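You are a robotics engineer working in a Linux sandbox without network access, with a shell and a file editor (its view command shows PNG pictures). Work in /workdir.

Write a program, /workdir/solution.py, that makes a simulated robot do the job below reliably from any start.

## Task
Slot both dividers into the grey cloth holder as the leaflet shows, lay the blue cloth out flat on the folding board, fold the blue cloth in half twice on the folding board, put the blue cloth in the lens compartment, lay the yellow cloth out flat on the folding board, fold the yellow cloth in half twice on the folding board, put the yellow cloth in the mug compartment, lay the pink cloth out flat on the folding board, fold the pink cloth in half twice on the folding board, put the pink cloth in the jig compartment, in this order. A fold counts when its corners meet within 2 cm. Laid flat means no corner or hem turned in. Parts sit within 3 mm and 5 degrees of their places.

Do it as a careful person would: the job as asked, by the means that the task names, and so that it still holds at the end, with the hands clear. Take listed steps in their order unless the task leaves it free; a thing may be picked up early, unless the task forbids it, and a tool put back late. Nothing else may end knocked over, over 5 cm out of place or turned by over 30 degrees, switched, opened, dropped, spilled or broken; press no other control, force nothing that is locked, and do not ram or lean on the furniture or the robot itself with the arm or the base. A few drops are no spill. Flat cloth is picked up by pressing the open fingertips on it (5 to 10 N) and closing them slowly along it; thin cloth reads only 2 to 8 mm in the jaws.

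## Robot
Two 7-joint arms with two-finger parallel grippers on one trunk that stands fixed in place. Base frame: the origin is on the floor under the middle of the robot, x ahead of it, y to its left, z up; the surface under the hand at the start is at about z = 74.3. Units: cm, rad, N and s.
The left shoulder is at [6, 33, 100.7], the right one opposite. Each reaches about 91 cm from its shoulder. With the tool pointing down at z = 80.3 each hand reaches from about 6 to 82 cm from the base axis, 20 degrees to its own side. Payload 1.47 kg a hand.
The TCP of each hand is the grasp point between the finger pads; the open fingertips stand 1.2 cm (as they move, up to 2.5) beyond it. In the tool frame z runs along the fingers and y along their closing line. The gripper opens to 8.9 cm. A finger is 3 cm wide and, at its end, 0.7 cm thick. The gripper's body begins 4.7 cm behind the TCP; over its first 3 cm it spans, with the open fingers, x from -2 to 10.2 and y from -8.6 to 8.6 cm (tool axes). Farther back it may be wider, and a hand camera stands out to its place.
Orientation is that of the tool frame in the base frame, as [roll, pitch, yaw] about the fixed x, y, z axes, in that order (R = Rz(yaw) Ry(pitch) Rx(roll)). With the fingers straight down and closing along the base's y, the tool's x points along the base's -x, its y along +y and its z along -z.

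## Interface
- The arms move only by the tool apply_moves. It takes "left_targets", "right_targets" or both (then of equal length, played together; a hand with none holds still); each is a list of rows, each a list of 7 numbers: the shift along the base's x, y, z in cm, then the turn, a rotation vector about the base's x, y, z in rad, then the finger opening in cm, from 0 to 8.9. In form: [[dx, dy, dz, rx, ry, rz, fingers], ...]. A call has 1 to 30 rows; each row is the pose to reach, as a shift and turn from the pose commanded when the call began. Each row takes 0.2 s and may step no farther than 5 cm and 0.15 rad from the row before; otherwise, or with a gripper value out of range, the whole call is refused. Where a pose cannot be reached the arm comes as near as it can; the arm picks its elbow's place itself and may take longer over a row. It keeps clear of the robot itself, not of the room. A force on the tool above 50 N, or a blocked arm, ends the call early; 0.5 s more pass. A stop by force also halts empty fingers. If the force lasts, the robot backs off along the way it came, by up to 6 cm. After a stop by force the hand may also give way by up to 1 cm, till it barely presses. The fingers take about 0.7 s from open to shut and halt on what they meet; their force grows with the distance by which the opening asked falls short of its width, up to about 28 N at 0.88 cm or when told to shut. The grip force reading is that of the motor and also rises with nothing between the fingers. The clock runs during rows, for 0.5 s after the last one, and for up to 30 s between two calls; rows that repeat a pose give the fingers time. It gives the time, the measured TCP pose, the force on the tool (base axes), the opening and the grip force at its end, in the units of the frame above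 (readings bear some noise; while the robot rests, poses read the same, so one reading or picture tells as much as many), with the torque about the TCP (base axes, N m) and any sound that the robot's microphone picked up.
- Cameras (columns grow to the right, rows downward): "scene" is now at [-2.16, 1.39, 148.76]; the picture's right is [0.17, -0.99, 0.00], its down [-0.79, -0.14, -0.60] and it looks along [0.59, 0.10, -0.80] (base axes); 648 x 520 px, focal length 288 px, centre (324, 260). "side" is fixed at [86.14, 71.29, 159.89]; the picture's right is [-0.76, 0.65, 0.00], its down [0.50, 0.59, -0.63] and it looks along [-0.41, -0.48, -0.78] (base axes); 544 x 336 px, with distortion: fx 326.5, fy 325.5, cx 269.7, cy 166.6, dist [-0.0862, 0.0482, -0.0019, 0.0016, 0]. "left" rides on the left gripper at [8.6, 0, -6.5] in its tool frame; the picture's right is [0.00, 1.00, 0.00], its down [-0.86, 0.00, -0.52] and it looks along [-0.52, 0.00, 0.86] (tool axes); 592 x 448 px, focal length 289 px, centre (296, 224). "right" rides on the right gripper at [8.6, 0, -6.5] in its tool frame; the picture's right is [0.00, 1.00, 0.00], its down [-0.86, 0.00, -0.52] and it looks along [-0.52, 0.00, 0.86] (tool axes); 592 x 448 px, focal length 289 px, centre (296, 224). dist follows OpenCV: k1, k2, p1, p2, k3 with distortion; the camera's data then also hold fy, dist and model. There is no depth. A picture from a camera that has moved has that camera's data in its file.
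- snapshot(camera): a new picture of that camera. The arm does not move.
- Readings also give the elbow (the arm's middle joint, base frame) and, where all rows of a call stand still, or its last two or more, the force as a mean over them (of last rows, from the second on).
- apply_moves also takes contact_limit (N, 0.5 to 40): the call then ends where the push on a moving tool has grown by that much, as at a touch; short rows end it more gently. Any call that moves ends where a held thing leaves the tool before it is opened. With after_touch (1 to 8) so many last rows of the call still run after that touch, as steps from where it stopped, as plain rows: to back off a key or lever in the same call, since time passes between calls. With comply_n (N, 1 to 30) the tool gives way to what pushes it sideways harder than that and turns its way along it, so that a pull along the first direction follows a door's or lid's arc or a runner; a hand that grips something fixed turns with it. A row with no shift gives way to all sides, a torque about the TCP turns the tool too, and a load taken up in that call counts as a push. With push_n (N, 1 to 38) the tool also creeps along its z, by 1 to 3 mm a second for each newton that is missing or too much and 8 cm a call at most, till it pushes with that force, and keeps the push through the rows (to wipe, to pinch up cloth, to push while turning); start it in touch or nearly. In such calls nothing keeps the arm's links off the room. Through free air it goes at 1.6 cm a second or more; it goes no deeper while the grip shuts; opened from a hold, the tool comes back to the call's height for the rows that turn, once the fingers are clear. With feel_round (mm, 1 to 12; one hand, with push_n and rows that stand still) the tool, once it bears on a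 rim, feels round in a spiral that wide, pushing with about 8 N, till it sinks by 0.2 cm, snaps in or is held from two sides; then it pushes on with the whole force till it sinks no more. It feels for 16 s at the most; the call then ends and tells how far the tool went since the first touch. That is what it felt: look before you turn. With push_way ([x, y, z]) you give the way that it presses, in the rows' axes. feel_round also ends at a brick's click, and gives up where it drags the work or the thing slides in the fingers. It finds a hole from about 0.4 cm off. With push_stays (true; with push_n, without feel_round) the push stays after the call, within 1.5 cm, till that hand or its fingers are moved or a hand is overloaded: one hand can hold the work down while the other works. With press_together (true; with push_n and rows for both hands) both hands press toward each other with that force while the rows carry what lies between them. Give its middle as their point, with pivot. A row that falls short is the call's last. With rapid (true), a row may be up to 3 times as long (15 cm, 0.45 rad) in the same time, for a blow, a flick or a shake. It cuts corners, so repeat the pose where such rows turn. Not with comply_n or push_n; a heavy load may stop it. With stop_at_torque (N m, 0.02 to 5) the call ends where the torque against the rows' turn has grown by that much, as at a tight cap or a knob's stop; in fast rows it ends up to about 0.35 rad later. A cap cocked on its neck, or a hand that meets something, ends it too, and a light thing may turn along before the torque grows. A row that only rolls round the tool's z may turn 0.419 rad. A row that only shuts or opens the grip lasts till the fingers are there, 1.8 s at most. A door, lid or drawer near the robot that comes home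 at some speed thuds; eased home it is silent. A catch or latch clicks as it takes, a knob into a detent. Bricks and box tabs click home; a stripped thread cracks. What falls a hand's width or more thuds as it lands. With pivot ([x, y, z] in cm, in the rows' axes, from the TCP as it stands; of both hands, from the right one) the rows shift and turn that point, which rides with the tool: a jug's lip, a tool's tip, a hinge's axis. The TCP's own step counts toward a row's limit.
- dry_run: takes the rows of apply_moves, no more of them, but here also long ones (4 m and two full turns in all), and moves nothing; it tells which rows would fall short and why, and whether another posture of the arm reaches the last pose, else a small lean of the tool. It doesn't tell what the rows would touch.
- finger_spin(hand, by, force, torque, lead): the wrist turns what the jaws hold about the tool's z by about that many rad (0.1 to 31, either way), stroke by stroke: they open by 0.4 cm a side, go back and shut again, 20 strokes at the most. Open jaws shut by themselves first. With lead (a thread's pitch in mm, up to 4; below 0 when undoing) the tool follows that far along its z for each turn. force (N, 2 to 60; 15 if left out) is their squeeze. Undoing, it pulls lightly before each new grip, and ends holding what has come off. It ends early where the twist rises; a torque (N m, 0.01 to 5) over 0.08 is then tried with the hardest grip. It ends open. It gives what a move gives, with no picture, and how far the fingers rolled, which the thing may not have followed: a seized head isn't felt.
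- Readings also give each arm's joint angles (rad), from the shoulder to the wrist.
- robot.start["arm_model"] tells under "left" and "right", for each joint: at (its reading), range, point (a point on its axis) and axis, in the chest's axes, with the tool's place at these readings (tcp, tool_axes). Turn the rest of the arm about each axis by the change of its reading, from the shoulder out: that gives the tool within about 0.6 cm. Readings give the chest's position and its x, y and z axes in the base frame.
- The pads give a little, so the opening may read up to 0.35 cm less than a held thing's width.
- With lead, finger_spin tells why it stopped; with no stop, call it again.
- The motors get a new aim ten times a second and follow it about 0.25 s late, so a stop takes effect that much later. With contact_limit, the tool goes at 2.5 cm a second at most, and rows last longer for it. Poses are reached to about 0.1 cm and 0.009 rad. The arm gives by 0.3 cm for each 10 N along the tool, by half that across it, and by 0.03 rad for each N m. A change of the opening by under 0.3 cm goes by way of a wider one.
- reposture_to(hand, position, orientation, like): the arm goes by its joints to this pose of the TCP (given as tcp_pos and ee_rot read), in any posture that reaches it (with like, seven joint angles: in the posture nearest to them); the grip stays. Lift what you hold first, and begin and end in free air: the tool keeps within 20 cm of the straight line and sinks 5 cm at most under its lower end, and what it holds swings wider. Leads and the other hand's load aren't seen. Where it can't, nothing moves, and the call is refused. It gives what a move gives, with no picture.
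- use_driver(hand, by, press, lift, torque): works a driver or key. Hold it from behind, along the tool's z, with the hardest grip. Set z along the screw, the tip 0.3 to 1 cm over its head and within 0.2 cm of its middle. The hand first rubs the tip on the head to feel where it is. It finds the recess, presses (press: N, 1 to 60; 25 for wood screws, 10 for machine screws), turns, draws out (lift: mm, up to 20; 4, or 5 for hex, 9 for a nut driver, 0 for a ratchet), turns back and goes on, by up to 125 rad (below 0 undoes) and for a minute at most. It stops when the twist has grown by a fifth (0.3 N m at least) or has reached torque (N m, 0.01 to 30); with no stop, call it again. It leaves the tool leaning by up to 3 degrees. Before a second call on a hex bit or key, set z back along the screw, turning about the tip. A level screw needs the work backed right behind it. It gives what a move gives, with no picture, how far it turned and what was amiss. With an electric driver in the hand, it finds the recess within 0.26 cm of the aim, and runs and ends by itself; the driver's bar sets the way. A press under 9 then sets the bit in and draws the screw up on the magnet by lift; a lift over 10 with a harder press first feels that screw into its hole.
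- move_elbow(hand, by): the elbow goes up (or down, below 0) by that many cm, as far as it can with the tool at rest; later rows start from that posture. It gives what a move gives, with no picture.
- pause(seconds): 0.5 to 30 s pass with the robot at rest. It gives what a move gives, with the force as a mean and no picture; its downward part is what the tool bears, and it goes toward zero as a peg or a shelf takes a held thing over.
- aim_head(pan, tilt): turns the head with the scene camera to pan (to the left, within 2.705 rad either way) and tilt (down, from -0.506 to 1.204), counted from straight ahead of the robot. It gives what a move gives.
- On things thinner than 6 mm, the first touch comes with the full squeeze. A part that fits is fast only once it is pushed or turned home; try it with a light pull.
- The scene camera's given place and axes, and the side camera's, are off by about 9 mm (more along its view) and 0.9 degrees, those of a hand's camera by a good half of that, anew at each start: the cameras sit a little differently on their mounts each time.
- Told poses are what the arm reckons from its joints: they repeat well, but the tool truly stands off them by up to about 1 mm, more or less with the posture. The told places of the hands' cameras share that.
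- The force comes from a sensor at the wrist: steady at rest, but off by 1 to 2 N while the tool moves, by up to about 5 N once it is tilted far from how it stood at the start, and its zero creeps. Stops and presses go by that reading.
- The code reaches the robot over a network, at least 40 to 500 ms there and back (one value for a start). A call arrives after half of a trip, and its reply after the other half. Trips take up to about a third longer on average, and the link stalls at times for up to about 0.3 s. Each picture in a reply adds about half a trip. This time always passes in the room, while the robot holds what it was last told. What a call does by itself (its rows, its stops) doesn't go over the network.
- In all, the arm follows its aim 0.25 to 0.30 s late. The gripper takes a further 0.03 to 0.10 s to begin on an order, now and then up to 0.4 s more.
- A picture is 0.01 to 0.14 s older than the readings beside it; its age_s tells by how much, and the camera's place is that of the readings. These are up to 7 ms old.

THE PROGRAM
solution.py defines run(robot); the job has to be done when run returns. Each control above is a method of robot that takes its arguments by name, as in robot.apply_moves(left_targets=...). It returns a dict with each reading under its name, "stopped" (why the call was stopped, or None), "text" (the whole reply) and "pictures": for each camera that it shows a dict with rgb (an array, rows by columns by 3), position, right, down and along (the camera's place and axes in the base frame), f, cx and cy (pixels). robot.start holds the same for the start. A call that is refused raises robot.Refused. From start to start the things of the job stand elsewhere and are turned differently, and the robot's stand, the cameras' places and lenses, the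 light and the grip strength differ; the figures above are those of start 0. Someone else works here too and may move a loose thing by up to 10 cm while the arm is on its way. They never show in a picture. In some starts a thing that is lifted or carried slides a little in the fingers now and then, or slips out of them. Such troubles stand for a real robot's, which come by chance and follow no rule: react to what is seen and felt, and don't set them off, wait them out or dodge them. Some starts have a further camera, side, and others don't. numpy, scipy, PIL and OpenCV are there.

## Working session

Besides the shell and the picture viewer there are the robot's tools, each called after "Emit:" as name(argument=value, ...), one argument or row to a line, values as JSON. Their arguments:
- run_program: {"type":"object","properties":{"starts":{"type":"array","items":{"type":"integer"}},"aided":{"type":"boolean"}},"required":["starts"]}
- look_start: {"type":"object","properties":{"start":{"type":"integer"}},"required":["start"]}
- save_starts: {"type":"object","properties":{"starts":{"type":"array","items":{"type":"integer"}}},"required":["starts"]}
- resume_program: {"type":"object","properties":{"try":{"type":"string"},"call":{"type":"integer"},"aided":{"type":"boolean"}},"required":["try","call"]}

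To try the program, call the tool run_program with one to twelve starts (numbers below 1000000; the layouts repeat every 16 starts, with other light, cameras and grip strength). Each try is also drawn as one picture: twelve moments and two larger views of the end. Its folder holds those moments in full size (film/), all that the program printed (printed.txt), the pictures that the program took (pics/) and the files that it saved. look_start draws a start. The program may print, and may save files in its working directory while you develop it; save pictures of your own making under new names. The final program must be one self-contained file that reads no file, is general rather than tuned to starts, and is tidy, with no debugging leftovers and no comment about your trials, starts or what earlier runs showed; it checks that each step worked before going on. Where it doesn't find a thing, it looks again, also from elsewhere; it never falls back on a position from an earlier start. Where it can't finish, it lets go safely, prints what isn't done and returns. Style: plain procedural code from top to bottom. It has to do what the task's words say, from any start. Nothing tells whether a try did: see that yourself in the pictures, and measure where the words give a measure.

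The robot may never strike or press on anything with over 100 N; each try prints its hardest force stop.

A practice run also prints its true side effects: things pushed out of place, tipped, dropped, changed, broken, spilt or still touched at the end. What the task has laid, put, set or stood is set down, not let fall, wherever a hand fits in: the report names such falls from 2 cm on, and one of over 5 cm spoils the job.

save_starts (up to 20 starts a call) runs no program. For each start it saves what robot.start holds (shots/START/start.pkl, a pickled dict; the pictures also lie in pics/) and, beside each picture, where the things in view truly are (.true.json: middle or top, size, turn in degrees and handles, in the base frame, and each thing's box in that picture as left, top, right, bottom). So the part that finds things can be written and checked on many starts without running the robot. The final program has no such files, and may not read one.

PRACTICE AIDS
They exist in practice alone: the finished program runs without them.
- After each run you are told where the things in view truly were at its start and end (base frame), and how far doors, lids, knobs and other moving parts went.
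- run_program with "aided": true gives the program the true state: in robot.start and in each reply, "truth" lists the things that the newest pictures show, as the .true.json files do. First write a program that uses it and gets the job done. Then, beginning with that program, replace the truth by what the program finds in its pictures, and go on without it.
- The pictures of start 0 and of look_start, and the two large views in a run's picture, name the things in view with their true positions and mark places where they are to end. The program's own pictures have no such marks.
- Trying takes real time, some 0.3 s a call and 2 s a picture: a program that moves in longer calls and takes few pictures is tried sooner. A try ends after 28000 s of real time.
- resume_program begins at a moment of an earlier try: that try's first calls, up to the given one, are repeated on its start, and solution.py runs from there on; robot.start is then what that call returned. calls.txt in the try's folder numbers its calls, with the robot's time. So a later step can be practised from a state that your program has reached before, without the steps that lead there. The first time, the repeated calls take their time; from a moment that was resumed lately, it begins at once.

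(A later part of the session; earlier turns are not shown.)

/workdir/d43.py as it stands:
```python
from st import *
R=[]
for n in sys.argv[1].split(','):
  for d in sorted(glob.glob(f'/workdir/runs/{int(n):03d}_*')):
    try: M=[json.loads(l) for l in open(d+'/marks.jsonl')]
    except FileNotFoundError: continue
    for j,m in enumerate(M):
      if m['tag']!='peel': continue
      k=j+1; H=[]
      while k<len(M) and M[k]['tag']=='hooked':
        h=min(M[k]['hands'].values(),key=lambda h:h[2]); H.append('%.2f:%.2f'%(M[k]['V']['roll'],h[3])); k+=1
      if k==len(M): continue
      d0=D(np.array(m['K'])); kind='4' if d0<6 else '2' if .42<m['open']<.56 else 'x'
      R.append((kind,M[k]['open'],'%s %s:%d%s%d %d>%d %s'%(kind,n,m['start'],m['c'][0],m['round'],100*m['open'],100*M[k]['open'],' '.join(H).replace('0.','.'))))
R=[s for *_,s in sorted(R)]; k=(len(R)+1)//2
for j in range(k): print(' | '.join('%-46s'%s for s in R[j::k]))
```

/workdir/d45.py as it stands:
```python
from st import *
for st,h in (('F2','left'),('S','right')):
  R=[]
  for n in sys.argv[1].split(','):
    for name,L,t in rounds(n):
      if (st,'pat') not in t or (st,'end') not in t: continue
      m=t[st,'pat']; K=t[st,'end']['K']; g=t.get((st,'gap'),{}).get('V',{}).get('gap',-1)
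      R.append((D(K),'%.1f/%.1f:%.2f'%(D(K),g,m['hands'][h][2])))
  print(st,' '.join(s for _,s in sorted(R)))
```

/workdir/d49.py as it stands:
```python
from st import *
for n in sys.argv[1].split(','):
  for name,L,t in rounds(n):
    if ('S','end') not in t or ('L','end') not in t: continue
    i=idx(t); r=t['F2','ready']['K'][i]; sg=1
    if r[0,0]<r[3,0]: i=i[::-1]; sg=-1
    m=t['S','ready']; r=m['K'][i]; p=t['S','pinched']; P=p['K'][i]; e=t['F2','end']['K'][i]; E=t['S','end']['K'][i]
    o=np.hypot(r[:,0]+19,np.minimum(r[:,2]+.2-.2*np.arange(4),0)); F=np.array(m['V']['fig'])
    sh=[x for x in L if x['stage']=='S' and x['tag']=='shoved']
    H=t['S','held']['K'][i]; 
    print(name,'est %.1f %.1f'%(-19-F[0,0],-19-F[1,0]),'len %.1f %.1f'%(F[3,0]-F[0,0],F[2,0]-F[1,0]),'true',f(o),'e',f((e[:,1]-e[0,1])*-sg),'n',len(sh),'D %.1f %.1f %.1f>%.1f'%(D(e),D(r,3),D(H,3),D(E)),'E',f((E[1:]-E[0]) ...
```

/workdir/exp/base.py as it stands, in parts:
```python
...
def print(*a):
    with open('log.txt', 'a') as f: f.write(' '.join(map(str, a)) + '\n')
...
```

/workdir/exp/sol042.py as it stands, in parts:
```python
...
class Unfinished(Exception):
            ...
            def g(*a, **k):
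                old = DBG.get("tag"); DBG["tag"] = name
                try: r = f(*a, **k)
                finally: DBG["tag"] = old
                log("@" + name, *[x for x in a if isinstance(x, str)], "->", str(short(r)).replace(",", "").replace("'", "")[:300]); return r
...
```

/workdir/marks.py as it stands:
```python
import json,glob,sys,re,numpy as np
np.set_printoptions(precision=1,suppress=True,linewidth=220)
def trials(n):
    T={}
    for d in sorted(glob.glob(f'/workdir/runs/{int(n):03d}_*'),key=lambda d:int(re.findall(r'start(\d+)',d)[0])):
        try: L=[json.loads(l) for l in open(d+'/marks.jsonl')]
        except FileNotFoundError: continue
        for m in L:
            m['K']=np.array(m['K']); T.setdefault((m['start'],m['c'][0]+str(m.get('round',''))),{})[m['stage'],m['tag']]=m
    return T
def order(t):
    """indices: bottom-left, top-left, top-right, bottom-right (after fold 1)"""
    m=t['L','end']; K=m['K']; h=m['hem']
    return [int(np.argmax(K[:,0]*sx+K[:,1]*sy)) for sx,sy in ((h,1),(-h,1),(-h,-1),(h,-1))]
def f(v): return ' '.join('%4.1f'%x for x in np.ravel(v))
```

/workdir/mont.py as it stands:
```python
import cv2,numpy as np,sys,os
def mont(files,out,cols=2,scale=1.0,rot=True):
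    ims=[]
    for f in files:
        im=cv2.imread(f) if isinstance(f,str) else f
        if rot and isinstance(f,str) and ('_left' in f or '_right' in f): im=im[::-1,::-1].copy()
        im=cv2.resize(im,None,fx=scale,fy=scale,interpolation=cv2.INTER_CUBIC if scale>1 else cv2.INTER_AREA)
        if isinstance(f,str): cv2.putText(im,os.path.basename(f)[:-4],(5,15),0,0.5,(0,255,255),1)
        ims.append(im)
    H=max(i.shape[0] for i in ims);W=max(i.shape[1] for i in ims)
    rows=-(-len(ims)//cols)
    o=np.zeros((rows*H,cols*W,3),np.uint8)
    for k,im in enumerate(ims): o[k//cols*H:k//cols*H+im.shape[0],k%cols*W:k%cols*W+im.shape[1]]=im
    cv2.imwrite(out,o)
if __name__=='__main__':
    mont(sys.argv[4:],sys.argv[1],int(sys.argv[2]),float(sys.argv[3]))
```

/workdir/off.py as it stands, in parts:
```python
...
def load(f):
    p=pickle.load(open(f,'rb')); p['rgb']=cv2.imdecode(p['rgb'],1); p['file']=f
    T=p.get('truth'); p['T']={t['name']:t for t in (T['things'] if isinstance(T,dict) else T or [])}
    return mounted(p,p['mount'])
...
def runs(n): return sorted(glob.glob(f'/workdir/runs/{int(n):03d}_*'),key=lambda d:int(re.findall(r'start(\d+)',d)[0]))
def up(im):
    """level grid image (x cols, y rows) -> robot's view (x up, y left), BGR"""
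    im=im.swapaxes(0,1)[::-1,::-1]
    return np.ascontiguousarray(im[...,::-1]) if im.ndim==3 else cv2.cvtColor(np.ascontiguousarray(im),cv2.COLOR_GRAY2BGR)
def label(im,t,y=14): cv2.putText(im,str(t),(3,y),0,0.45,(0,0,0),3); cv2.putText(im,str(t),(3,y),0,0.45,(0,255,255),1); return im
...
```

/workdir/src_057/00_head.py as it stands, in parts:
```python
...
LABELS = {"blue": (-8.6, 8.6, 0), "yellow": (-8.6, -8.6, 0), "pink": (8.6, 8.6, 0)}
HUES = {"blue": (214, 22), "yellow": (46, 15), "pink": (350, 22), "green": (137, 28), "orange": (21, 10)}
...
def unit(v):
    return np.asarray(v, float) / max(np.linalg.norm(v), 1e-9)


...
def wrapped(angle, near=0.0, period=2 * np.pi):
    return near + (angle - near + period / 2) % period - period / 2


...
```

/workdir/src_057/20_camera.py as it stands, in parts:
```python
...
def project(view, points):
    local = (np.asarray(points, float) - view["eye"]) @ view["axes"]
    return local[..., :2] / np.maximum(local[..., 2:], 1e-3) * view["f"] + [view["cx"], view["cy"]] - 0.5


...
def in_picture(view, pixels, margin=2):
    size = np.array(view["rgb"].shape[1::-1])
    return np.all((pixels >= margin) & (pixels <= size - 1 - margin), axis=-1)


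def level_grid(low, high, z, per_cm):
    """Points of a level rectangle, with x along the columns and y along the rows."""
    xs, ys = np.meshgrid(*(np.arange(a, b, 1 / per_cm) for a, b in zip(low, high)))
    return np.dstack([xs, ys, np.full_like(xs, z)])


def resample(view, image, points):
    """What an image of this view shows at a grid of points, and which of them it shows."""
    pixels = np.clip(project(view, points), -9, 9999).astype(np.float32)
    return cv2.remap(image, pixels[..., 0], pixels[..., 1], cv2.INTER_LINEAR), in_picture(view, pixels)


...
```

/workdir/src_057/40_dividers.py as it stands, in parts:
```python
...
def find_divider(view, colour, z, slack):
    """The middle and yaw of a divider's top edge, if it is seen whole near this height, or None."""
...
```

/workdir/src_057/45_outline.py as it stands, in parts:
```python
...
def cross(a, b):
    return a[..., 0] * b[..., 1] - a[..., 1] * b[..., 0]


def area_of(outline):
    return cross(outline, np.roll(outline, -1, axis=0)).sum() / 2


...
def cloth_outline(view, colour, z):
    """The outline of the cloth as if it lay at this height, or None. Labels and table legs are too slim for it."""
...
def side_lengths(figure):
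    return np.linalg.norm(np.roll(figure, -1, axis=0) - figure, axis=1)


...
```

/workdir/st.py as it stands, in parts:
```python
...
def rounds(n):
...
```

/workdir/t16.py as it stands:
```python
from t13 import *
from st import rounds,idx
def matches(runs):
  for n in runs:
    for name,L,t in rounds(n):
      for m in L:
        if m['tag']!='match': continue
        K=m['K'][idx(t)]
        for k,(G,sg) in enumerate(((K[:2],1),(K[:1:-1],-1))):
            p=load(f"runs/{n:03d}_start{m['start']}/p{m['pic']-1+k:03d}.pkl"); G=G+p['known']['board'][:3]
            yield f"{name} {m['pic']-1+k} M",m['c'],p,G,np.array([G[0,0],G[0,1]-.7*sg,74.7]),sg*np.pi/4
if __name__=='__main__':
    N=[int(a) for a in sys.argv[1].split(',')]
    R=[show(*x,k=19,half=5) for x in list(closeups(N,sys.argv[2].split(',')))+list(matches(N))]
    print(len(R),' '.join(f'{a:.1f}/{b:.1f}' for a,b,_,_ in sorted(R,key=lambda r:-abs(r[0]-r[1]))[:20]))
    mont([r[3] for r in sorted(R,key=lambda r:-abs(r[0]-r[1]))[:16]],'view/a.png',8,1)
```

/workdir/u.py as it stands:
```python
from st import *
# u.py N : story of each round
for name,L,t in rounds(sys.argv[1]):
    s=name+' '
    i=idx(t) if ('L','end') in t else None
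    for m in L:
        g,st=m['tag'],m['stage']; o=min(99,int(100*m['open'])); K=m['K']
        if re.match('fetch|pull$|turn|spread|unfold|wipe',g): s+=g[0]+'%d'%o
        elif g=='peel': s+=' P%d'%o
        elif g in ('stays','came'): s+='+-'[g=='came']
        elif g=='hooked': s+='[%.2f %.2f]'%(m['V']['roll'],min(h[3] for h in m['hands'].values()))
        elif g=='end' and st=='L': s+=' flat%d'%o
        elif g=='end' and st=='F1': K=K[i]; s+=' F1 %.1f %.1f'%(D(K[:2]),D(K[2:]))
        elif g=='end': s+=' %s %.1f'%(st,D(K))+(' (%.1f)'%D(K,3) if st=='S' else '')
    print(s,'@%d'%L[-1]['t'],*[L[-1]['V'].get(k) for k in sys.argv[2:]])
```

View /workdir/view/a.png

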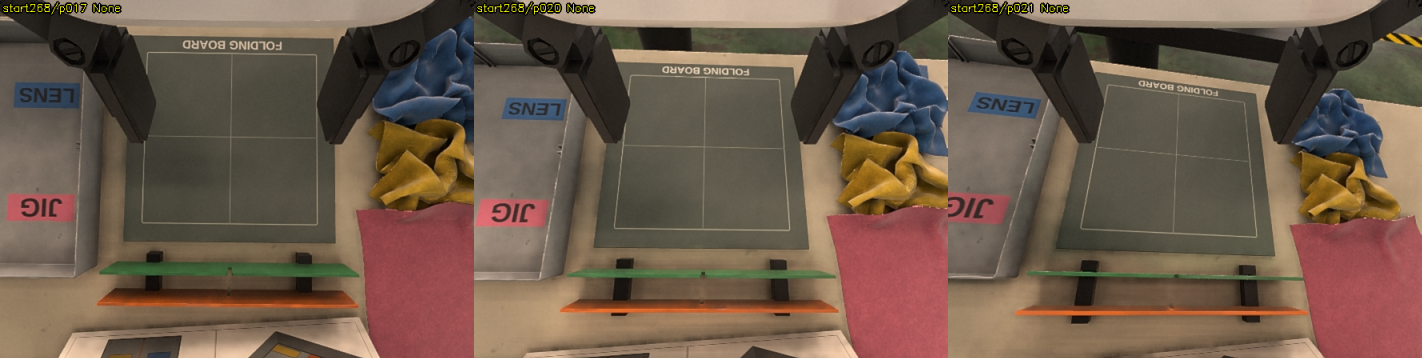

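```bash
cd /workdir && cat > hue2.py <<'EOF'
from off import *
R=[]
for n in (45,48,51,52,54,55,56,57):
  for d in runs(n):
    for k in range(14,22):
        try: p=load(f'{d}/p{k:03d}.pkl')
        except Exception: continue
        if p['camera']!='right' or 'green divider' not in p['T'] or 'board' not in p['known']: continue
        b=p['known']['board']; g=p['T']['green divider']; c=np.array(g.get('centre',g.get('middle')))
        if c[0]-b[0]<15 or not 2<c[0]-p['eye'][0]<16 or abs(c[1]-p['eye'][1])>8: continue
        rgb=cv2.GaussianBlur(p['rgb'].astype(np.float32),(0,0),.7); hsv=cv2.cvtColor(rgb,cv2.COLOR_RGB2HSV)
        def at(pts,im=hsv):
            px=project(p,np.array(pts)).round().astype(int); px=px[in_picture(p,px)]; return im[px[:,1],px[:,0]]
        line=lambda c,z:[c+[-.1,y,z] for y in np.linspace(-14,14,30)]
        o=np.array(p['T']['orange divider']['centre']); white=np.median(rgb[425:445,250:340].reshape(-1,3),0)
        R.append((np.median(at(line(c,2.2))[:,0]),np.median(at(line(c,0.5))[:,0]),np.median(at(line(c,0.5))[:,1]),np.median(at(line(o,2.2))[:,0]),np.median(at(line(o,1))[:,0]),np.median(at(line(o,1))[:,1]),*np.median(at(line(b[:3]+[6,0,0],0)),0)[:2],white[0]/white[1],white[2]/white[1],int(d.split('start')[1])))
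        break
R=np.array(sorted(R)); print(len(R)); print(R[:7]); print(R[-5:]); print(R.min(0),R.max(0))
EOF
python3 hue2.py; sed -n '150,330p' src/40_dividers.py | grep -n "def \|colour" | head -40; grep -n "colourfulness\|HUES" src/*.py
```

```text
85
[[113.55 110.4    0.44  20.39  20.56   0.79  47.03   0.2    1.11   0.89 268.  ]
 [120.95 120.96   0.42  21.92  20.75   0.78  56.44   0.13   1.06   0.86 181.  ]
 [121.22 117.38   0.4   21.32  21.78   0.77  62.52   0.14   1.07   0.84 101.  ]
 [122.63 122.69   0.44  20.7   21.27   0.85  54.02   0.13   0.87   0.7  108.  ]
 [122.65 123.98   0.45  22.82  21.99   0.81  70.95   0.13   1.08   0.85 260.  ]
 [123.29 121.61   0.41  21.84  21.62   0.78  79.65   0.12   1.02   0.78 182.  ]
 [124.14 123.94   0.43  21.77  20.96   0.78  56.88   0.14   1.13   0.83 135.  ]]
[[137.35 137.15   0.48  23.99  24.1    0.75 145.95   0.11   0.93   0.91 264.  ]
 [137.75 137.08   0.48  23.2   23.15   0.74 154.14   0.1    1.02   0.9  176.  ]
 [138.43 139.14   0.47  23.82  23.72   0.71 155.47   0.1    1.01   0.91 263.  ]
 [140.25 141.66   0.5   23.63  23.25   0.74 163.94   0.1    0.97   1.01 215.  ]
 [142.76 143.67   0.5   23.64  24.12   0.79 182.98   0.11   0.81   0.86  97.  ]]
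[113.55 110.4    0.36    nan    nan    nan  47.03   0.06   0.73   0.68  96.  ] [142.76 143.67   0.51    nan    nan    nan 211.59   0.58   1.14   1.01 271.  ]
10:def sits_in_slots(job, colour, seat):
11:    frame = find_divider(divider_view(job, seat), colour, seat[2], 1.5)
18:def sight_divider(job, colour):
20:    def finder(view):
21:        return find_divider(view, colour, job["board"][2] + DIVIDER_HEIGHT, 5)
31:def locate_divider(job, colour):
33:    frame = sight_divider(job, colour)
38:        close = find_divider(view, colour, frame[2], 1.5)
41:        frame = find_divider(view, colour, frame[2], 5)
45:def divider_pose(job, colour, frame):
50:    sights = [(view, outline) for view in views for outline in divider_outlines(view, colour, frame[2], 8)]
54:    def misfit(x):
65:    solid = [sum(resample(view, colourfulness(view, colour), middle + side * patch)[0].mean(axis=0).min() for view in views)
66:             for side in (NOTCH[colour], -NOTCH[colour])]
70:def grip_across(job, hand, grip):
79:def between_hands(job):
84:def retrieve_divider(job, middle, along, up):
89:    def room(point):
93:    def effort(hand, offset):
112:def stand_up(job, middle, along, up):
136:def right_divider(job, colour):
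139:        frame = sight_divider(job, colour)
140:        found = None if frame is None else divider_pose(job, colour, frame)
144:        log("@pose", rnd(middle), rnd(along), rnd(up)); show(colour + " divider")  #D
155:def slot_divider(job, colour):
156:    home = job["holder"] + [0, 0, 0, SLOTS[colour]]
159:        frame = locate_divider(job, colour)
168:            if inserted and sits_in_slots(job, colour, seat):
171:        right_divider(job, colour)
src/00_head.py:57:HUES = {"blue": (214, 22), "yellow": (46, 15), "pink": (350, 22), "green": (137, 28), "orange": (21, 10)}
src/20_camera.py:75:def colourfulness(view, colour):
src/20_camera.py:77:    hue, spread = HUES[colour]
src/30_survey.py:64:        for outline in patches(colourfulness(view, colour) > (0.42 if colour == "yellow" else 0.3), 60):
src/40_dividers.py:6:    strength = colourfulness(view, colour) / 0.3
src/40_dividers.py:214:    solid = [sum(resample(view, colourfulness(view, colour), middle + side * patch)[0].mean(axis=0).min() for view in views)
src/45_outline.py:23:    sure = colourfulness(view, colour) > (0.45 if colour == "yellow" else 0.25)
numpy/_core/fromnumeric.py:3860: RuntimeWarning: Mean of empty slice.
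  return _methods._mean(a, axis=axis, dtype=dtype,
numpy/_core/_methods.py:144: RuntimeWarning: invalid value encountered in divide
  ret = ret.dtype.type(ret / rcount)
```

```bash
cd /workdir && sed -i 's/"green": (137, 28)/"green": (132, 38)/' src/00_head.py && cat > hue3.py <<'EOF'
from off import *
bad=0;N=0
for n in (54,55,56,57):
  for d in runs(n):
    for k in range(14,20):
        try: p=load(f'{d}/p{k:03d}.pkl')
        except Exception: continue
        if 'green divider' not in p['T'] or 'holder' not in p['known']: continue
        c=np.array(p['T']['green divider']['centre'])
        if p['camera']!='scene' and (not 2<c[0]-p['eye'][0]<16 or abs(c[1]-p['eye'][1])>8): continue
        r=find_divider(p,'green',78.9,5 if p['camera']=='scene' else 1.5); N+=1
        if r is None or np.abs(r[:2]-c[:2]).max()>(3 if p['camera']=='scene' else .3) or '268' in d: print(d,k,p['camera'],None if r is None else r[:2]-c[:2])
print(N)
p=load('runs/057_start268/p020.pkl'); hsv=cv2.cvtColor(cv2.GaussianBlur(p['rgb'].astype(np.float32),(0,0),.7),cv2.COLOR_RGB2HSV)
for c in LABELS:
    u,v=project(p,np.array(p['T'][c+' cloth']['centre'])-[0,3,0]).astype(int); a=hsv[v-15:v+15,max(u-15,0):u+15].reshape(-1,3); print(c,np.percentile(wrapped(a[:,0],HUES[c][0],360),[2,50,98]),np.percentile(a[:,1],[2,50,98]))
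EOF
time python3 hue3.py
cat > lp.py <<'EOF'
from off import *
from st import rounds
ims=[]
for name,L,t in rounds(57):
    ms=[m for m in L if m['stage']=='L' and re.match('turn|spread',m['tag']) and m['open']>.955]
    if len(ms)<4: continue
    for m in ms[:8]:
        p=load(f"runs/057_start{m['start']}/p{m['pic']:03d}.pkl"); b=p['known']['board']
        im=resample(p,p['rgb'],level_grid(b[:2]-16,b[:2]+16,b[2],6))[0].copy()
        for j,q in enumerate(m['K']): cv2.circle(im,tuple(int(x) for x in (q[:2]+16)*6),2,[(255,0,0),(0,255,0),(255,255,255),(0,0,0)][j],-1)
        ims.append(label(up(im),name+' '+m['tag']))
    ims+=[0*ims[-1]]*(-len(ims)%8)
mont(ims,'view/a.png',8,1)
EOF
python3 lp.py
```

```text
/workdir/runs/054_start209 17 scene [-5.59  0.49]
/workdir/runs/054_start212 16 scene [-85.9  -16.39]
/workdir/runs/054_start214 18 scene [-3.65  1.  ]
/workdir/runs/054_start214 19 right None
/workdir/runs/055_start230 19 scene [-33.01  51.98]
/workdir/runs/055_start237 16 scene [-1.04  3.51]
/workdir/runs/055_start237 17 right None
/workdir/runs/055_start237 18 right None
/workdir/runs/055_start237 19 right None
/workdir/runs/055_start238 16 scene [-3.25  0.39]
/workdir/runs/056_start241 19 scene [-0.79  3.81]
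/workdir/runs/056_start255 19 right None
/workdir/runs/057_start268 16 scene [-0.28  0.78]
/workdir/runs/057_start268 17 right [-0.03 -0.02]
/workdir/runs/057_start268 18 scene [-0.26  0.78]
/workdir/runs/057_start268 19 right [-0.04 -0.01]
/workdir/runs/057_start270 17 right None
188
blue [212.1  216.03 224.6 ] [0.18 0.39 0.52]
yellow [35.52 37.79 39.21] [0.58 0.83 0.86]
pink [357.27 358.08 358.86] [0.5  0.51 0.52]
real	0m11.495s
user	0m10.525s
sys	0m1.505s
```

View /workdir/view/a.png

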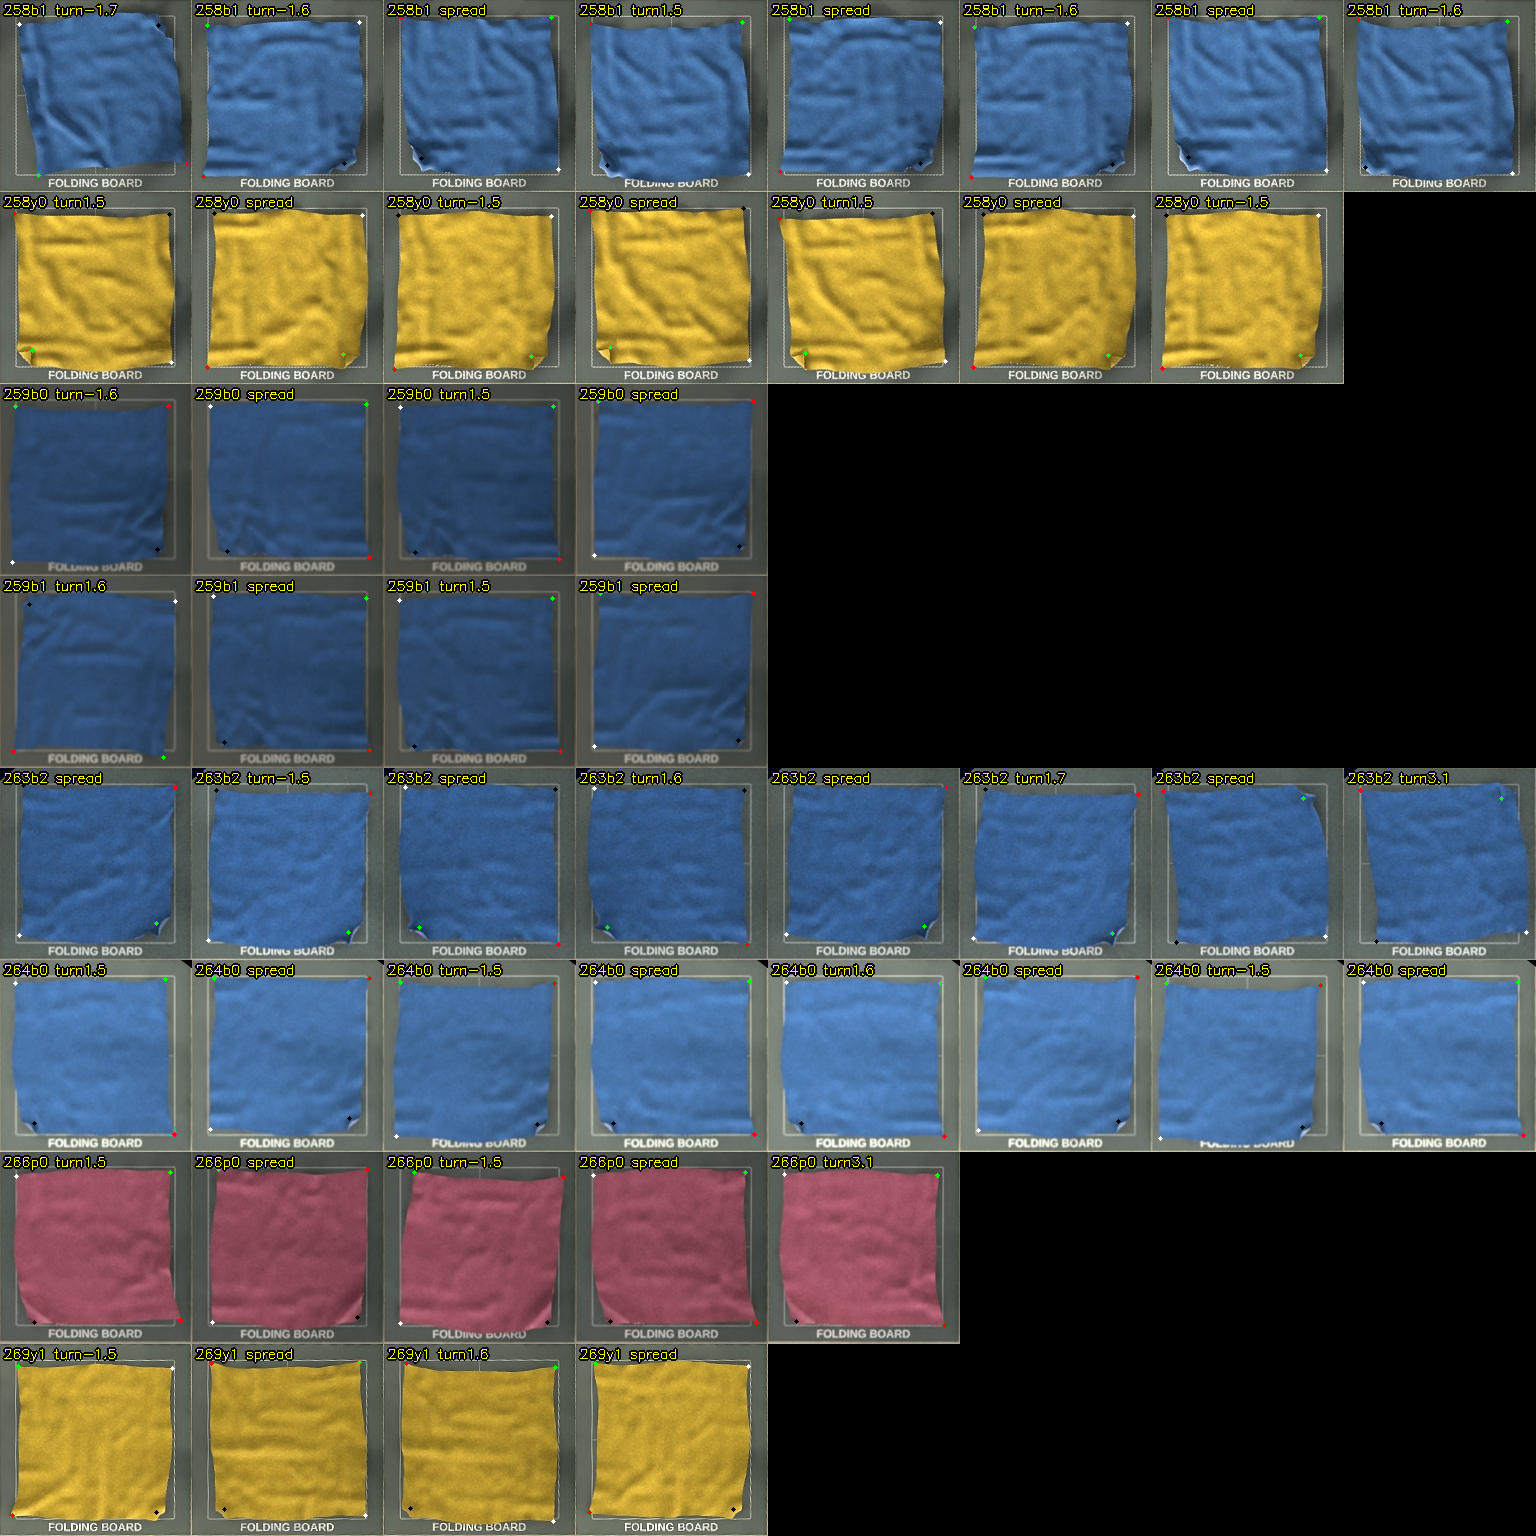

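```bash
cd /workdir && ls -d src_*; for n in 52 53 54 55; do python3 u.py $n | grep "w[0-9]" | cut -c1-120; done; grep -l '"wipe"' src_*/*.py exp/*.py; python3 - <<'EOF'
from st import *
for name,L,t in rounds(57):
    if name in ('264b0','258y0','263b1','259b0','266p0','269y1'):
        j={'264b0':3,'258y0':1,'263b1':1,'259b0':3,'266p0':3,'269y1':3}[name]
        print(name,' '.join(m['tag'][0]+'%d:%.1f'%(100*m['open'],m['K'][j][2]) for m in L if m['stage']=='L' and re.match('fetch|turn|spread|end',m['tag']))[:230])
EOF
```

```text
src_017
src_018
src_025
src_035
src_036
src_038
src_040
src_042
src_045
src_046
src_048
src_049
src_050
src_051
src_052
src_054
src_055
src_056
src_057
192b0 f47w62w68w69w79w82w83t83s85 flat99 F1 0.9 0.6 F2 0.9 S 1.0 (1.7) @558
192y0 f33 P60[0.02 0.25]s31s36t40s40s40w96w92t98 flat98 @1165
192y1 w96s93w99w91w93w91w97w91t95w97w89 @1519
193b0 f53w92w89w91w91t90w93w91w97s94 flat99 F1 1.0 1.0 P51[0.04 0.26] @554
193b1 w81w63w64w87w91w92w93t96 flat96 F1 0.6 1.3 F2 2.6 S 2.6 (2.8)u28 P24[0.14 0.36] P21[0.14 0.33][0.14 0.82][0.14 0.2
193b2 p23t31s32s43w50w57w65w71w77w77 @1519
194b0 f44w74s75 flat99 F1 0.8 0.4 F2 1.4 S 1.6 (1.7) @438
194y0 f32w65s56w52s48w69w71w71t68w71w71s71w98w90s90w97w92w94t92s92w90w90t90w93w91s91w91w91s91w91w91t91s91w91w91s91w91w91
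196b0 f50w93w92t99 flat98 F1 0.4 0.7 F2 1.4 S 1.5 (1.5) @433
196y0 f31w59w80w86w90w93t91w95w95s96 flat99 F1 0.3 0.9 F2 1.2 S 1.8 (1.8) @1032
196p0 f99w88w82w86w85t88s89 flat99 F1 0.6 1.0 F2 1.8 @1490
197b0 f44w77w89w92w96s95 flat97 F1 1.2 0.2 F2 2.5 P28[0.14 0.32] P52[0.04 0.56][0.14 0.63][0.14 0.24] @704
197b1 w71w74w75s73 flat97 F1 0.4 1.1 F2 2.5 S 1.8 (2.2)u26 P25[0.14 0.24] P32[0.14 0.84][0.14 0.59][0.14 0.21] @1374
197b2 w60w74t82w85w90 @1519
198b0 f50w84w84t87w90w86w88w86s86 flat99 F1 0.1 1.3 F2 1.7 S 1.9 (1.9) @694
198y0 f32w67w81w85w87t88w94w93w96s96 flat99 F1 1.1 1.2 F2 1.8 P26[0.14 0.68][0.14 0.76][0.14 0.32] P51[0.04 0.32][0.14 0
198y1 w77w81w93 @1516
199b0 f44w87w86w88w88t89s88 flat99 F1 1.5 1.1 F2 2.2 P28[0.14 0.36] P51[0.10 0.24] @599
199b1 w78w78s67 flat99 F1 0.8 0.6 F2 1.3 S 1.3 (1.8) @999
199y0 f32w70w68w78t81w86w85w87w78w86s88 flat98 F1 0.6 1.3 @1505
200b0 f47w97s94 flat99 F1 0.1 0.9 F2 2.1 P27[0.10 0.61][0.14 0.55] P43[0.07 0.21] @610
200b1 w78w81w71w92w72w88w87s88w97w90w92w89t86s86w88t88w90w87w96w87s86w97w88s85w96 @1498
204b0 f50w97w96t96s95 flat99 F1 0.7 0.5 F2 2.0 S 2.2 (2.3) @498
204y0 f32w59f27f28f27f28t27s35s51w60w65w71t69w76f28t49w52w56s59w60w63s64w65t65w68t63w64 @1524
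205b0 f52w76w73w77w78t79w82w82w83w85w89w87s86w92w88s88w87w87t83s84w77w78w83w85t82w85w85w90s87w93w84s83w91t85s86w88w85s88
207b0 f49w92w86w89w88t90s90w95w84w90w85w94t91w95w93w95w93w96t93s94 flat98 F1 2.0 0.2 P51[0.04 0.65][0.14 0.23] @876
207b1 w83w75w91w85w89s94 flat97 F1 0.5 0.7 F2 1.0 S 1.1 (1.3) @1336
207y0 f33w59w66w76s77w77 @1507
src_036/50_cloth.py
src_038/50_cloth.py
src_040/50_cloth.py
src_042/50_cloth.py
src_045/50_cloth.py
src_052/50_cloth.py
exp/sol042.py
258y0 f32:-0.2 f37:-0.2 s64:0.1 t68:0.5 s70:0.3 t78:1.5 s81:1.5 t90:0.6 s90:0.7 t99:0.5 s98:0.6 t99:0.9 s98:0.9 t99:0.7 s98:0.7 t100:1.1
259b0 f50:-0.0 s75:0.1 t100:0.9 s98:0.9 t100:0.9 s100:0.9 e100:1.0
263b1 s68:2.2 t96:2.8 s98:2.8 e98:2.8
264b0 f47:-0.1 t93:0.1 s95:0.1 t100:1.7 s100:1.7 t100:1.7 s100:1.7 t100:1.7 s100:1.7 t100:1.7 s100:1.7 t100:1.7 s100:1.7 t100:1.7 s100:1.7 t97:0.7 s95:0.7 t100:1.7 s99:1.7 t98:1.5 s99:1.5 t99:1.5 s99:1.5 t100:1.5 s99:1.5 t99:0.6 s98:0.6
266p0 f54:-0.2 t81:0.1 s82:0.1 t99:1.0 s100:1.0 t99:1.0 s99:1.0 t100:1.0 e100:1.0
269y1 s66:-0.0 t65:-0.0 s70:-0.0 t72:-0.0 s74:-0.0 t54:-0.0 s64:-0.0 t63:0.3 s71:0.2 t90:0.9 s90:0.9 t99:-0.0 s98:-0.0 t99:-0.0 s98:-0.0 e97:-0.0
```

```bash
cd /workdir && cat > lp2.py <<'EOF'
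from off import *
from st import rounds
# dog-ears: corner height, set-back from the outline, bluntness
for n in (55,56,57):
  for name,L,t in rounds(n):
    ms=[m for m in L if m['stage']=='L' and re.match('turn|end',m['tag']) and m['open']>.955 and m['pic']]
    s=''
    for m in ms[:5]:
        p=load(f"runs/0{n}_start{m['start']}/p{m['pic']:03d}.pkl"); b=p['known']['board']
        o=cloth_outline(p,m['c'],b[2]+.2)
        box = cv2.boxPoints(cv2.minAreaRect(o.astype(np.float32)))
        dg = [unit(c - box.mean(axis=0)) for c in box]; tips = np.array([o[(o @ w).argmax()] for w in dg])
        bl=[np.ptp(cross(o[(tip - o) @ w < 1], w)) for tip, w in zip(tips, dg)]; j=int(np.argmax(bl))
        K=m['K']+b[:3]; k=np.linalg.norm(K[:,:2]-tips[j],axis=1).argmin()
        if m['tag']!='end' or bl[j]>3 or len(ms)>2: s+=' | %s a%.2f bl%.1f s%.1f in%.1f z%.1f'%(m['tag'][0],area_of(o)/676,bl[j],side_lengths(tips).min(),(tips[j]-K[k,:2])@dg[j],K[k,2]-b[2])
    if s: print(name+s)
EOF
python3 lp2.py
```

```text
225b1 | t a0.93 bl3.4 s23.7 in0.7 z1.7 | t a0.92 bl3.6 s23.7 in0.6 z1.7 | e a0.94 bl3.2 s23.8 in0.7 z1.7
226y0 | t a0.91 bl2.6 s23.5 in-0.2 z0.0
229b2 | t a0.91 bl2.8 s24.1 in0.5 z1.2
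231b1 | t a0.92 bl3.1 s23.3 in0.4 z2.0 | e a0.94 bl3.1 s23.9 in0.5 z2.0
232b0 | t a0.95 bl4.3 s24.1 in0.4 z1.9 | t a0.94 bl4.9 s23.1 in0.5 z1.9 | t a0.94 bl4.7 s24.1 in0.5 z1.9 | t a0.95 bl4.8 s23.8 in0.5 z1.9 | t a0.94 bl5.1 s23.1 in0.4 z1.9
238b0 | e a0.95 bl3.2 s24.5 in-0.1 z0.1
239p2 | t a0.92 bl3.6 s23.7 in0.7 z0.1 | e a0.93 bl3.2 s24.6 in0.6 z0.1
240y0 | t a0.93 bl2.6 s23.3 in-0.3 z0.1
240y2 | t a0.94 bl5.0 s22.8 in1.2 z1.5 | t a0.94 bl4.9 s23.0 in1.5 z1.5 | t a0.94 bl5.0 s22.9 in1.3 z1.5 | t a0.94 bl5.1 s22.8 in1.4 z1.6 | t a0.94 bl5.1 s22.9 in1.4 z1.5
241y0 | e a0.94 bl3.0 s23.9 in-0.2 z0.1
241y1 | e a0.93 bl3.0 s23.9 in-0.0 z0.1
242y1 | t a0.92 bl3.7 s23.1 in1.0 z3.3
247y1 | t a0.93 bl3.7 s23.7 in0.6 z0.9 | e a0.94 bl3.3 s24.3 in0.7 z1.0
253b1 | t a0.92 bl5.2 s23.2 in1.2 z0.0 | t a0.93 bl4.0 s24.0 in1.1 z0.0 | t a0.93 bl3.5 s23.7 in0.0 z0.0 | e a0.93 bl3.2 s24.1 in-0.2 z0.0
254b1 | t a0.91 bl3.6 s23.8 in0.7 z0.1 | e a0.92 bl3.0 s24.3 in-0.0 z0.1
254b3 | t a0.91 bl2.3 s24.0 in-0.3 z0.2
255y1 | t a0.92 bl5.2 s22.8 in1.7 z0.1 | t a0.93 bl3.9 s23.6 in-0.4 z0.1 | t a0.93 bl3.8 s23.7 in0.5 z0.7 | e a0.93 bl3.6 s24.4 in0.8 z0.7
258b1 | t a0.92 bl3.6 s23.1 in1.1 z0.1 | t a0.93 bl3.8 s23.0 in1.2 z0.1 | t a0.93 bl3.9 s22.9 in1.1 z0.1 | t a0.94 bl3.8 s23.1 in1.3 z0.1 | t a0.92 bl3.5 s24.4 in0.1 z0.1
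258y0 | t a0.94 bl5.2 s24.0 in1.8 z0.5 | t a0.95 bl5.1 s23.7 in1.8 z0.9 | t a0.94 bl5.3 s23.9 in1.9 z0.7 | t a0.94 bl5.1 s23.9 in1.8 z1.1
259b0 | t a0.95 bl3.9 s24.0 in0.9 z0.9 | t a0.95 bl3.7 s24.1 in0.7 z0.9 | e a0.95 bl3.6 s24.2 in0.9 z1.0
259b1 | t a0.95 bl3.6 s24.1 in0.9 z1.0 | t a0.95 bl3.7 s24.2 in0.6 z1.0 | e a0.95 bl3.6 s24.2 in0.8 z1.0
263b1 | t a0.92 bl2.5 s23.6 in-0.3 z0.1
263b2 | t a0.94 bl2.4 s23.4 in1.8 z2.8 | t a0.93 bl4.5 s23.1 in1.3 z2.8 | t a0.93 bl3.0 s23.2 in1.7 z2.8 | t a0.94 bl4.7 s23.2 in2.2 z0.7 | t a0.94 bl4.9 s23.4 in2.0 z0.7
264b0 | t a0.94 bl5.6 s22.7 in1.0 z1.7 | t a0.95 bl5.3 s23.1 in1.1 z1.7 | t a0.96 bl5.4 s22.9 in1.0 z1.7 | t a0.95 bl5.0 s23.2 in1.2 z1.7 | t a0.94 bl5.6 s23.9 in0.9 z1.7
266y0 | e a0.93 bl3.3 s24.1 in0.0 z1.2
266p0 | t a0.95 bl3.9 s24.2 in0.1 z1.0 | t a0.94 bl3.7 s24.2 in0.3 z1.0 | t a0.95 bl3.8 s24.5 in0.1 z1.0 | e a0.96 bl3.5 s24.3 in0.5 z1.0
269y1 | t a0.93 bl3.9 s23.9 in0.9 z-0.0 | t a0.93 bl4.0 s24.0 in0.9 z-0.0 | e a0.93 bl2.3 s24.1 in-0.2 z-0.0
270y0 | t a0.92 bl2.3 s23.6 in-0.3 z0.1
270y1 | t a0.91 bl2.6 s24.3 in-0.2 z0.1
271p1 | t a0.93 bl2.6 s23.6 in-0.3 z0.1
```

```bash
cd /workdir && python3 d45.py 57 | cut -c1-900; python3 d43.py 57 | cut -c1-120; python3 d50.py 57 | head -12 | cut -c1-130; python3 d49.py 57 | cut -c1-160
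```

```text
F2 0.6/0.5:0.54 0.6/0.6:0.56 0.7/0.2:0.52 0.7/0.8:0.47 0.8/0.4:0.53 0.9/0.9:0.52 1.1/0.6:0.50 1.1/0.5:0.54 1.1/0.8:0.58 1.1/1.0:0.51 1.1/1.0:0.53 1.2/1.1:0.52 1.2/1.4:0.36 1.3/0.6:0.51 1.3/1.3:0.52 1.4/1.3:0.50 1.5/1.6:0.52 1.5/1.6:0.55 1.6/1.5:0.50 1.6/1.5:0.51 1.6/0.7:0.52 1.7/-1.0:0.52 1.8/1.4:0.51 2.2/1.8:0.54 2.2/1.2:0.55 2.4/0.4:0.49 2.4/1.4:0.30 2.5/2.6:0.50 2.6/0.9:0.56 4.6/1.2:0.52 5.0/5.0:0.27 8.2/-1.0:0.39
S 0.8/0.7:0.59 0.9/0.7:0.59 0.9/0.0:0.63 1.1/0.5:0.56 1.2/0.5:0.61 1.2/1.1:0.54 1.3/1.3:0.62 1.3/1.3:0.63 1.4/0.9:0.58 1.6/1.4:0.68 1.6/1.6:0.58 1.6/1.5:0.60 1.7/0.1:0.56 1.7/1.8:0.59 1.8/1.6:0.58 1.8/0.5:0.61 1.9/1.8:0.48 1.9/0.8:0.54 1.9/2.0:0.58 2.1/2.0:0.59 2.1/2.0:0.38 2.3/1.6:0.66 2.3/1.5:0.39 2.4/0.1:0.57 2.4/2.5:0.62 2.9/1.3:0.79 4.9/1.9:0.72
2 57:270y1 50>35 .19:.33 .34:.26               | 4 57:259p1 27>26 .14:.29                      
2 57:266y0 43>42 .26:.29                       | 4 57:261b1 28>27 .14:.32                      
2 57:256b0 44>44 .07:.60 .34:.20               | 4 57:263b0 26>27 .14:.20                      
2 57:269y0 43>44 .26:.19                       | 4 57:266y0 28>28 .14:.25                      
2 57:271p4 44>46 .19:.37 .34:.24               | 4 57:271p2 27>28 .14:.54                      
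2 57:261y1 52>48 .07:.41 .34:.41 .34:.44       | 4 57:261b0 27>28 .10:.20                      
2 57:261y2 48>49 .26:.41 .34:.36 .34:.48       | 4 57:269y0 28>30 .14:.68 .19:.15              
2 57:256p0 51>50 .26:.15                       | x 57:261y0 32>26 .14:.83 .34:.48              
2 57:261b0 47>50 .26:.20                       | x 57:256p1 30>28 .14:.20                      
2 57:270y0 51>51 .26:.43 .26:.49 .34:.63       | x 57:258b0 26>28 .14:.41                      
2 57:270y1 51>51 .26:.53 .14:.63 .34:.56       | x 57:260p0 33>31 .26:.14                      
2 57:260y0 51>52 .07:.22                       | x 57:256p1 35>38 .26:.15                      
2 57:261b1 51>52 .26:.53 .10:.20               | x 57:258b0 39>39 .26:.51 .19:.19              
2 57:271p3 51>52 .10:.20                       | x 57:266p0 41>40 .26:.25                      
2 57:259p0 50>53 .07:.55 .34:.17               | x 57:271p2 41>40 .26:.20                      
4 57:260p0 26>20 .14:.29                       | x 57:263b0 42>42 .19:.76 .34:.20              
4 57:256b0 26>26 .14:.68 .34:.75 .34:.33       | x 57:259p1 42>46 .19:.67 .34:.55 .34:.29      
4 57:256p2 28>26 .14:.25                       | x 57:261y0 40>46 .26:.56 .26:.20              
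5.0 269y0 L13 -1 F1  1.2 -1.4 | -4.0  2.3  K1  1.2 -1.4  K2 -3.0  1.4  K3 -1.6 -0.2  skew 0.2 seen 0.2 w 11.1 12.3
4.6 261b0 L5  -1 F1  0.2 -0.1 | -1.4  0.1  K1  0.3  0.0  K2 -4.3  0.1  K3 -0.9  0.3  skew 0.5 seen 0.7 w 11.2 12.5
2.6 259b1 L3  -1 F1  0.6  1.7 | -1.1  0.4  K1  0.7  1.8  K2  1.0  2.4  K3  0.3  1.7  skew -1.1 seen 0.1 w 12.4 12.4
2.5 271p2 L15  1 F1  0.4  0.5 | -1.2  0.4  K1  0.3  0.5  K2 -2.0  1.5  K3 -1.2  0.7  skew 0.5 seen 0.9 w 11.1 12.8
2.4 269b0 L13  1 F1  0.5 -0.5 | -2.1 -0.7  K1  0.7 -0.4  K2 -0.8 -2.3  K3 -0.7 -0.7  skew 0.2 seen -0.2 w 12.3 12.3
2.4 266p0 L10  1 F1  0.3  0.2 | -1.5 -1.6  K1 -0.6  1.0  K2  0.3 -1.2  K3  0.7  1.1  skew -0.6 seen -0.1 w 12.1 12.7
2.2 261b2 L5  -1 F1  0.6 -0.4 | -0.7 -0.7  K1  0.6 -0.3  K2  0.2 -2.1  K3 -0.5  0.0  skew 0.2 seen 0.5 w 11.4 12.6
2.2 259p1 L3   1 F1 -0.5  0.1 | -0.7  1.1  K1 -0.6  0.2  K2  1.6  0.3  K3 -0.1 -0.4  skew 0.6 seen 0.1 w 12.4 12.5
1.8 256p2 L0   1 F1 -1.0  1.0 | -0.9  0.3  K1 -0.5  0.7  K2  1.3  1.1  K3  1.2  0.6  skew -0.7 seen 0.5 w 12.0 12.9
1.7 266y0 L10 -1 F1 -0.7  0.1 |  0.3  0.3  K1 -0.8  0.2  K2  0.1  0.9  K3 -1.5  0.4  skew 0.0 seen 0.0 w 12.2 12.8
1.6 259p2 L3   1 F1 -0.5  0.0 | -1.2 -0.1  K1 -0.1 -0.2  K2 -0.2 -1.4  K3 -0.5  0.2  skew 0.4 seen 0.4 w 12.3 12.6
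1.6 258b0 L2  -1 F1  0.1  0.5 | -1.4  0.3  K1  0.2  0.5  K2 -1.3  0.9  K3 -1.3  0.6  skew -0.1 seen -0.4 w 12.1 12.2
256b0 est 2.3 2.2 len 13.1 12.9 true  1.8  1.1  2.0  2.4 e -0.0 -0.9  0.1  0.3 n 1 D 1.3 2.4 1.7>1.7 E -0.3 -0.6  0.4  0.8  0.2  1.0
256b1 est 2.4 2.2 len 13.2 12.6 true  2.2  2.4  2.6  2.1 e  0.0  0.2  0.3 -0.2 n 1 D 1.5 1.7 1.9>1.8 E  0.8  0.1 -1.0  0.2 -0.9  0.1
256y0 est 2.5 2.5 len 13.6 12.0 true  3.0  2.2  2.8  1.8 e  0.0 -0.8 -0.2 -1.1 n 2 D 1.6 2.0 1.7>1.6 E -0.1 -0.7 -0.7 -0.3 -1.3 -0.9
256p0 est 2.3 2.4 len 13.2 13.2 true  1.8  1.3  1.5  2.7 e -0.0 -0.5 -0.4  0.6 n 1 D 1.3 1.7 1.8>1.9 E  0.1  0.4  0.3 -0.6 -1.2  0.6
256p2 est 2.4 2.3 len 13.7 11.7 true  1.3  2.0  2.6  2.2 e -0.0  0.7  1.1  0.6 n 1 D 1.8 2.3 2.4>1.8 E -1.2  0.3 -1.2 -1.4 -1.1 -0.9
258b0 est 2.0 2.1 len 13.3 13.0 true  1.3  1.8  2.3  2.0 e  0.0  0.5  0.9  0.6 n 1 D 1.6 2.0 2.1>1.9 E  0.6  0.1 -0.6  0.8 -1.1  0.9
258b1 est 2.1 1.8 len 13.2 11.3 true  1.0  2.2  1.3  1.9 e  0.0  1.1  0.2  0.6 n 1 D 1.1 1.6 2.2>1.2 E  0.2  0.8 -0.1 -0.2 -0.8  0.8
259b1 est 2.5 2.0 len 13.4 13.3 true  0.2  1.7  2.3  1.7 e  0.0  1.8  2.4  1.7 n 1 D 2.6 2.7 2.6>1.9 E  1.2  1.1  1.3  1.4  0.4  1.6
259y0 est 2.4 2.1 len 13.1 12.2 true  2.5  2.6  2.5  2.8 e -0.0 -0.1 -0.2 -0.0 n 1 D 0.6 1.8 1.3>0.8 E -0.7 -0.4 -0.7 -0.4 -0.1  0.0
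259p2 est 2.5 2.3 len 13.1 13.3 true  1.7  1.7  0.4  2.3 e -0.0 -0.2 -1.4  0.2 n 1 D 1.6 2.0 2.2>1.4 E  0.2  0.0  0.6  0.4 -0.8  0.6
260b0 est 2.4 2.1 len 13.3 12.5 true  2.0  2.1  2.5  2.1 e  0.0  0.0  0.3 -0.4 n 1 D 0.7 1.9 1.2>1.3 E  0.6  0.1 -0.3  1.0 -0.1  0.7
260y1 est 2.6 2.5 len 13.4 12.4 true  2.6  2.5  2.5  1.7 e -0.0 -0.2 -0.2 -1.0 n 2 D 1.2 2.4 1.5>1.6 E -1.1  0.6  0.3  0.3 -0.1 -0.7
260p0 est 2.5 2.4 len 13.1 12.4 true  1.6  2.7  2.5  2.5 e -0.0  0.9  0.9  0.7 n 1 D 1.1 1.9 1.8>1.2 E -1.0 -0.1 -0.9  0.4 -1.1  0.5
261b0 est 2.4 2.4 len 13.5 12.8 true  1.9  2.0  1.8  2.5 e  0.0  0.0  0.1  0.3 n 2 D 4.6 4.8 4.8>4.9 E  0.9  1.0 -4.0  1.5 -0.9  1.8
261b1 est 2.3 2.1 len 13.0 12.8 true  2.0  2.1  1.4  2.1 e -0.0  0.1 -1.1  0.3 n 1 D 1.5 2.1 2.1>2.1 E  0.2  0.1 -0.7 -0.6  0.6  1.0
261b2 est 2.6 2.4 len 13.4 12.7 true  2.1  1.9  0.4  2.1 e  0.0 -0.3 -2.1  0.0 n 2 D 2.2 2.2 3.0>2.3 E  1.0 -0.5  0.3 -1.8 -0.3  0.4
261y0 est 2.6 2.2 len 13.6 12.9 true  1.8  2.1  2.2  1.6 e  0.0  0.2  0.2 -0.4 n 1 D 1.1 1.5 1.4>2.4 E  1.0 -1.0  1.3 -1.3  1.2 -2.1
263b0 est 2.2 2.1 len 13.1 12.3 true  1.8  2.3  2.3  2.5 e -0.0  0.5  0.4  0.2 n 1 D 0.6 1.8 1.4>1.7 E  0.5  1.5  0.6  1.5  0.7  1.5
266b0 est 2.6 2.2 len 12.7 12.8 true  2.0  2.4  2.1  1.7 e  0.0  0.3 -0.1 -0.7 n 1 D 1.1 1.3 1.0>1.3 E  0.1 -0.3 -0.6 -0.5 -0.5 -1.2
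266y1 est 2.3 2.4 len 13.1 11.6 true  2.7  3.0  3.2  3.5 e -0.0 -0.2 -0.0 -0.4 n 2 D 0.7 3.1 3.4>2.9 E -1.4  1.8 -1.0  2.4 -0.7  2.8
266p0 est 2.4 2.5 len 13.4 12.2 true  0.5  1.6  0.2  2.3 e -0.0  1.0 -1.2  1.1 n 1 D 2.4 2.5 2.9>2.4 E -0.3  0.3  1.4 -1.4 -0.8 -1.0
269b0 est 2.2 1.8 len 13.1 12.0 true  2.2  2.0  0.1  1.7 e -0.0 -0.4 -2.3 -0.7 n 1 D 2.4 2.8 1.7>2.3 E -0.5 -0.4  0.9 -2.1  1.0 -0.5
269y1 est 2.1 1.8 len 13.1 13.1 true  1.3  1.5  1.6  2.2 e  0.0  0.2  0.3  0.7 n 1 D 1.2 1.2 2.1>2.1 E -0.6 -0.1 -1.1  0.0 -1.6  1.3
270b0 est 2.1 2.3 len 12.8 12.8 true  2.2  1.7  2.4  2.6 e -0.0 -0.5 -0.0  0.1 n 1 D 1.1 1.2 1.6>1.1 E -0.3 -0.4 -1.1  0.0 -0.5  0.1
271b0 est 2.8 2.2 len 13.4 12.3 true  2.4  2.2  2.6  2.2 e  0.0 -0.1  0.2 -0.4 n 1 D 0.9 1.1 1.1>0.9 E -0.5 -0.1  0.4  0.0 -0.4 -0.1
271y0 est 2.4 2.5 len 13.3 12.6 true  2.5  2.0  2.3  1.5 e  0.0 -0.5 -0.4 -1.3 n 2 D 1.4 1.5 0.9>1.6 E  0.4 -1.1  0.7 -1.1  0.1 -1.6
271p4 est 2.4 2.0 len 13.4 13.1 true  1.2  2.0  2.0  1.7 e  0.0  0.7  0.7  0.5 n 1 D 0.8 1.2 1.6>0.9 E  0.7  0.6  0.3  0.4  0.1  0.1
```

```bash
cd /workdir && python3 t16.py 57 S,F2
```

```text
203 5.6/0.1 4.6/1.2 4.9/1.9 5.0/2.5 5.0/2.6 2.4/0.1 2.4/0.1 1.8/0.0 2.6/0.9 2.9/1.2 1.7/0.2 1.8/0.5 1.8/0.5 1.4/0.1 2.2/3.5 1.4/0.1 2.5/1.4 2.4/1.4 1.3/0.2 1.7/0.7
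```

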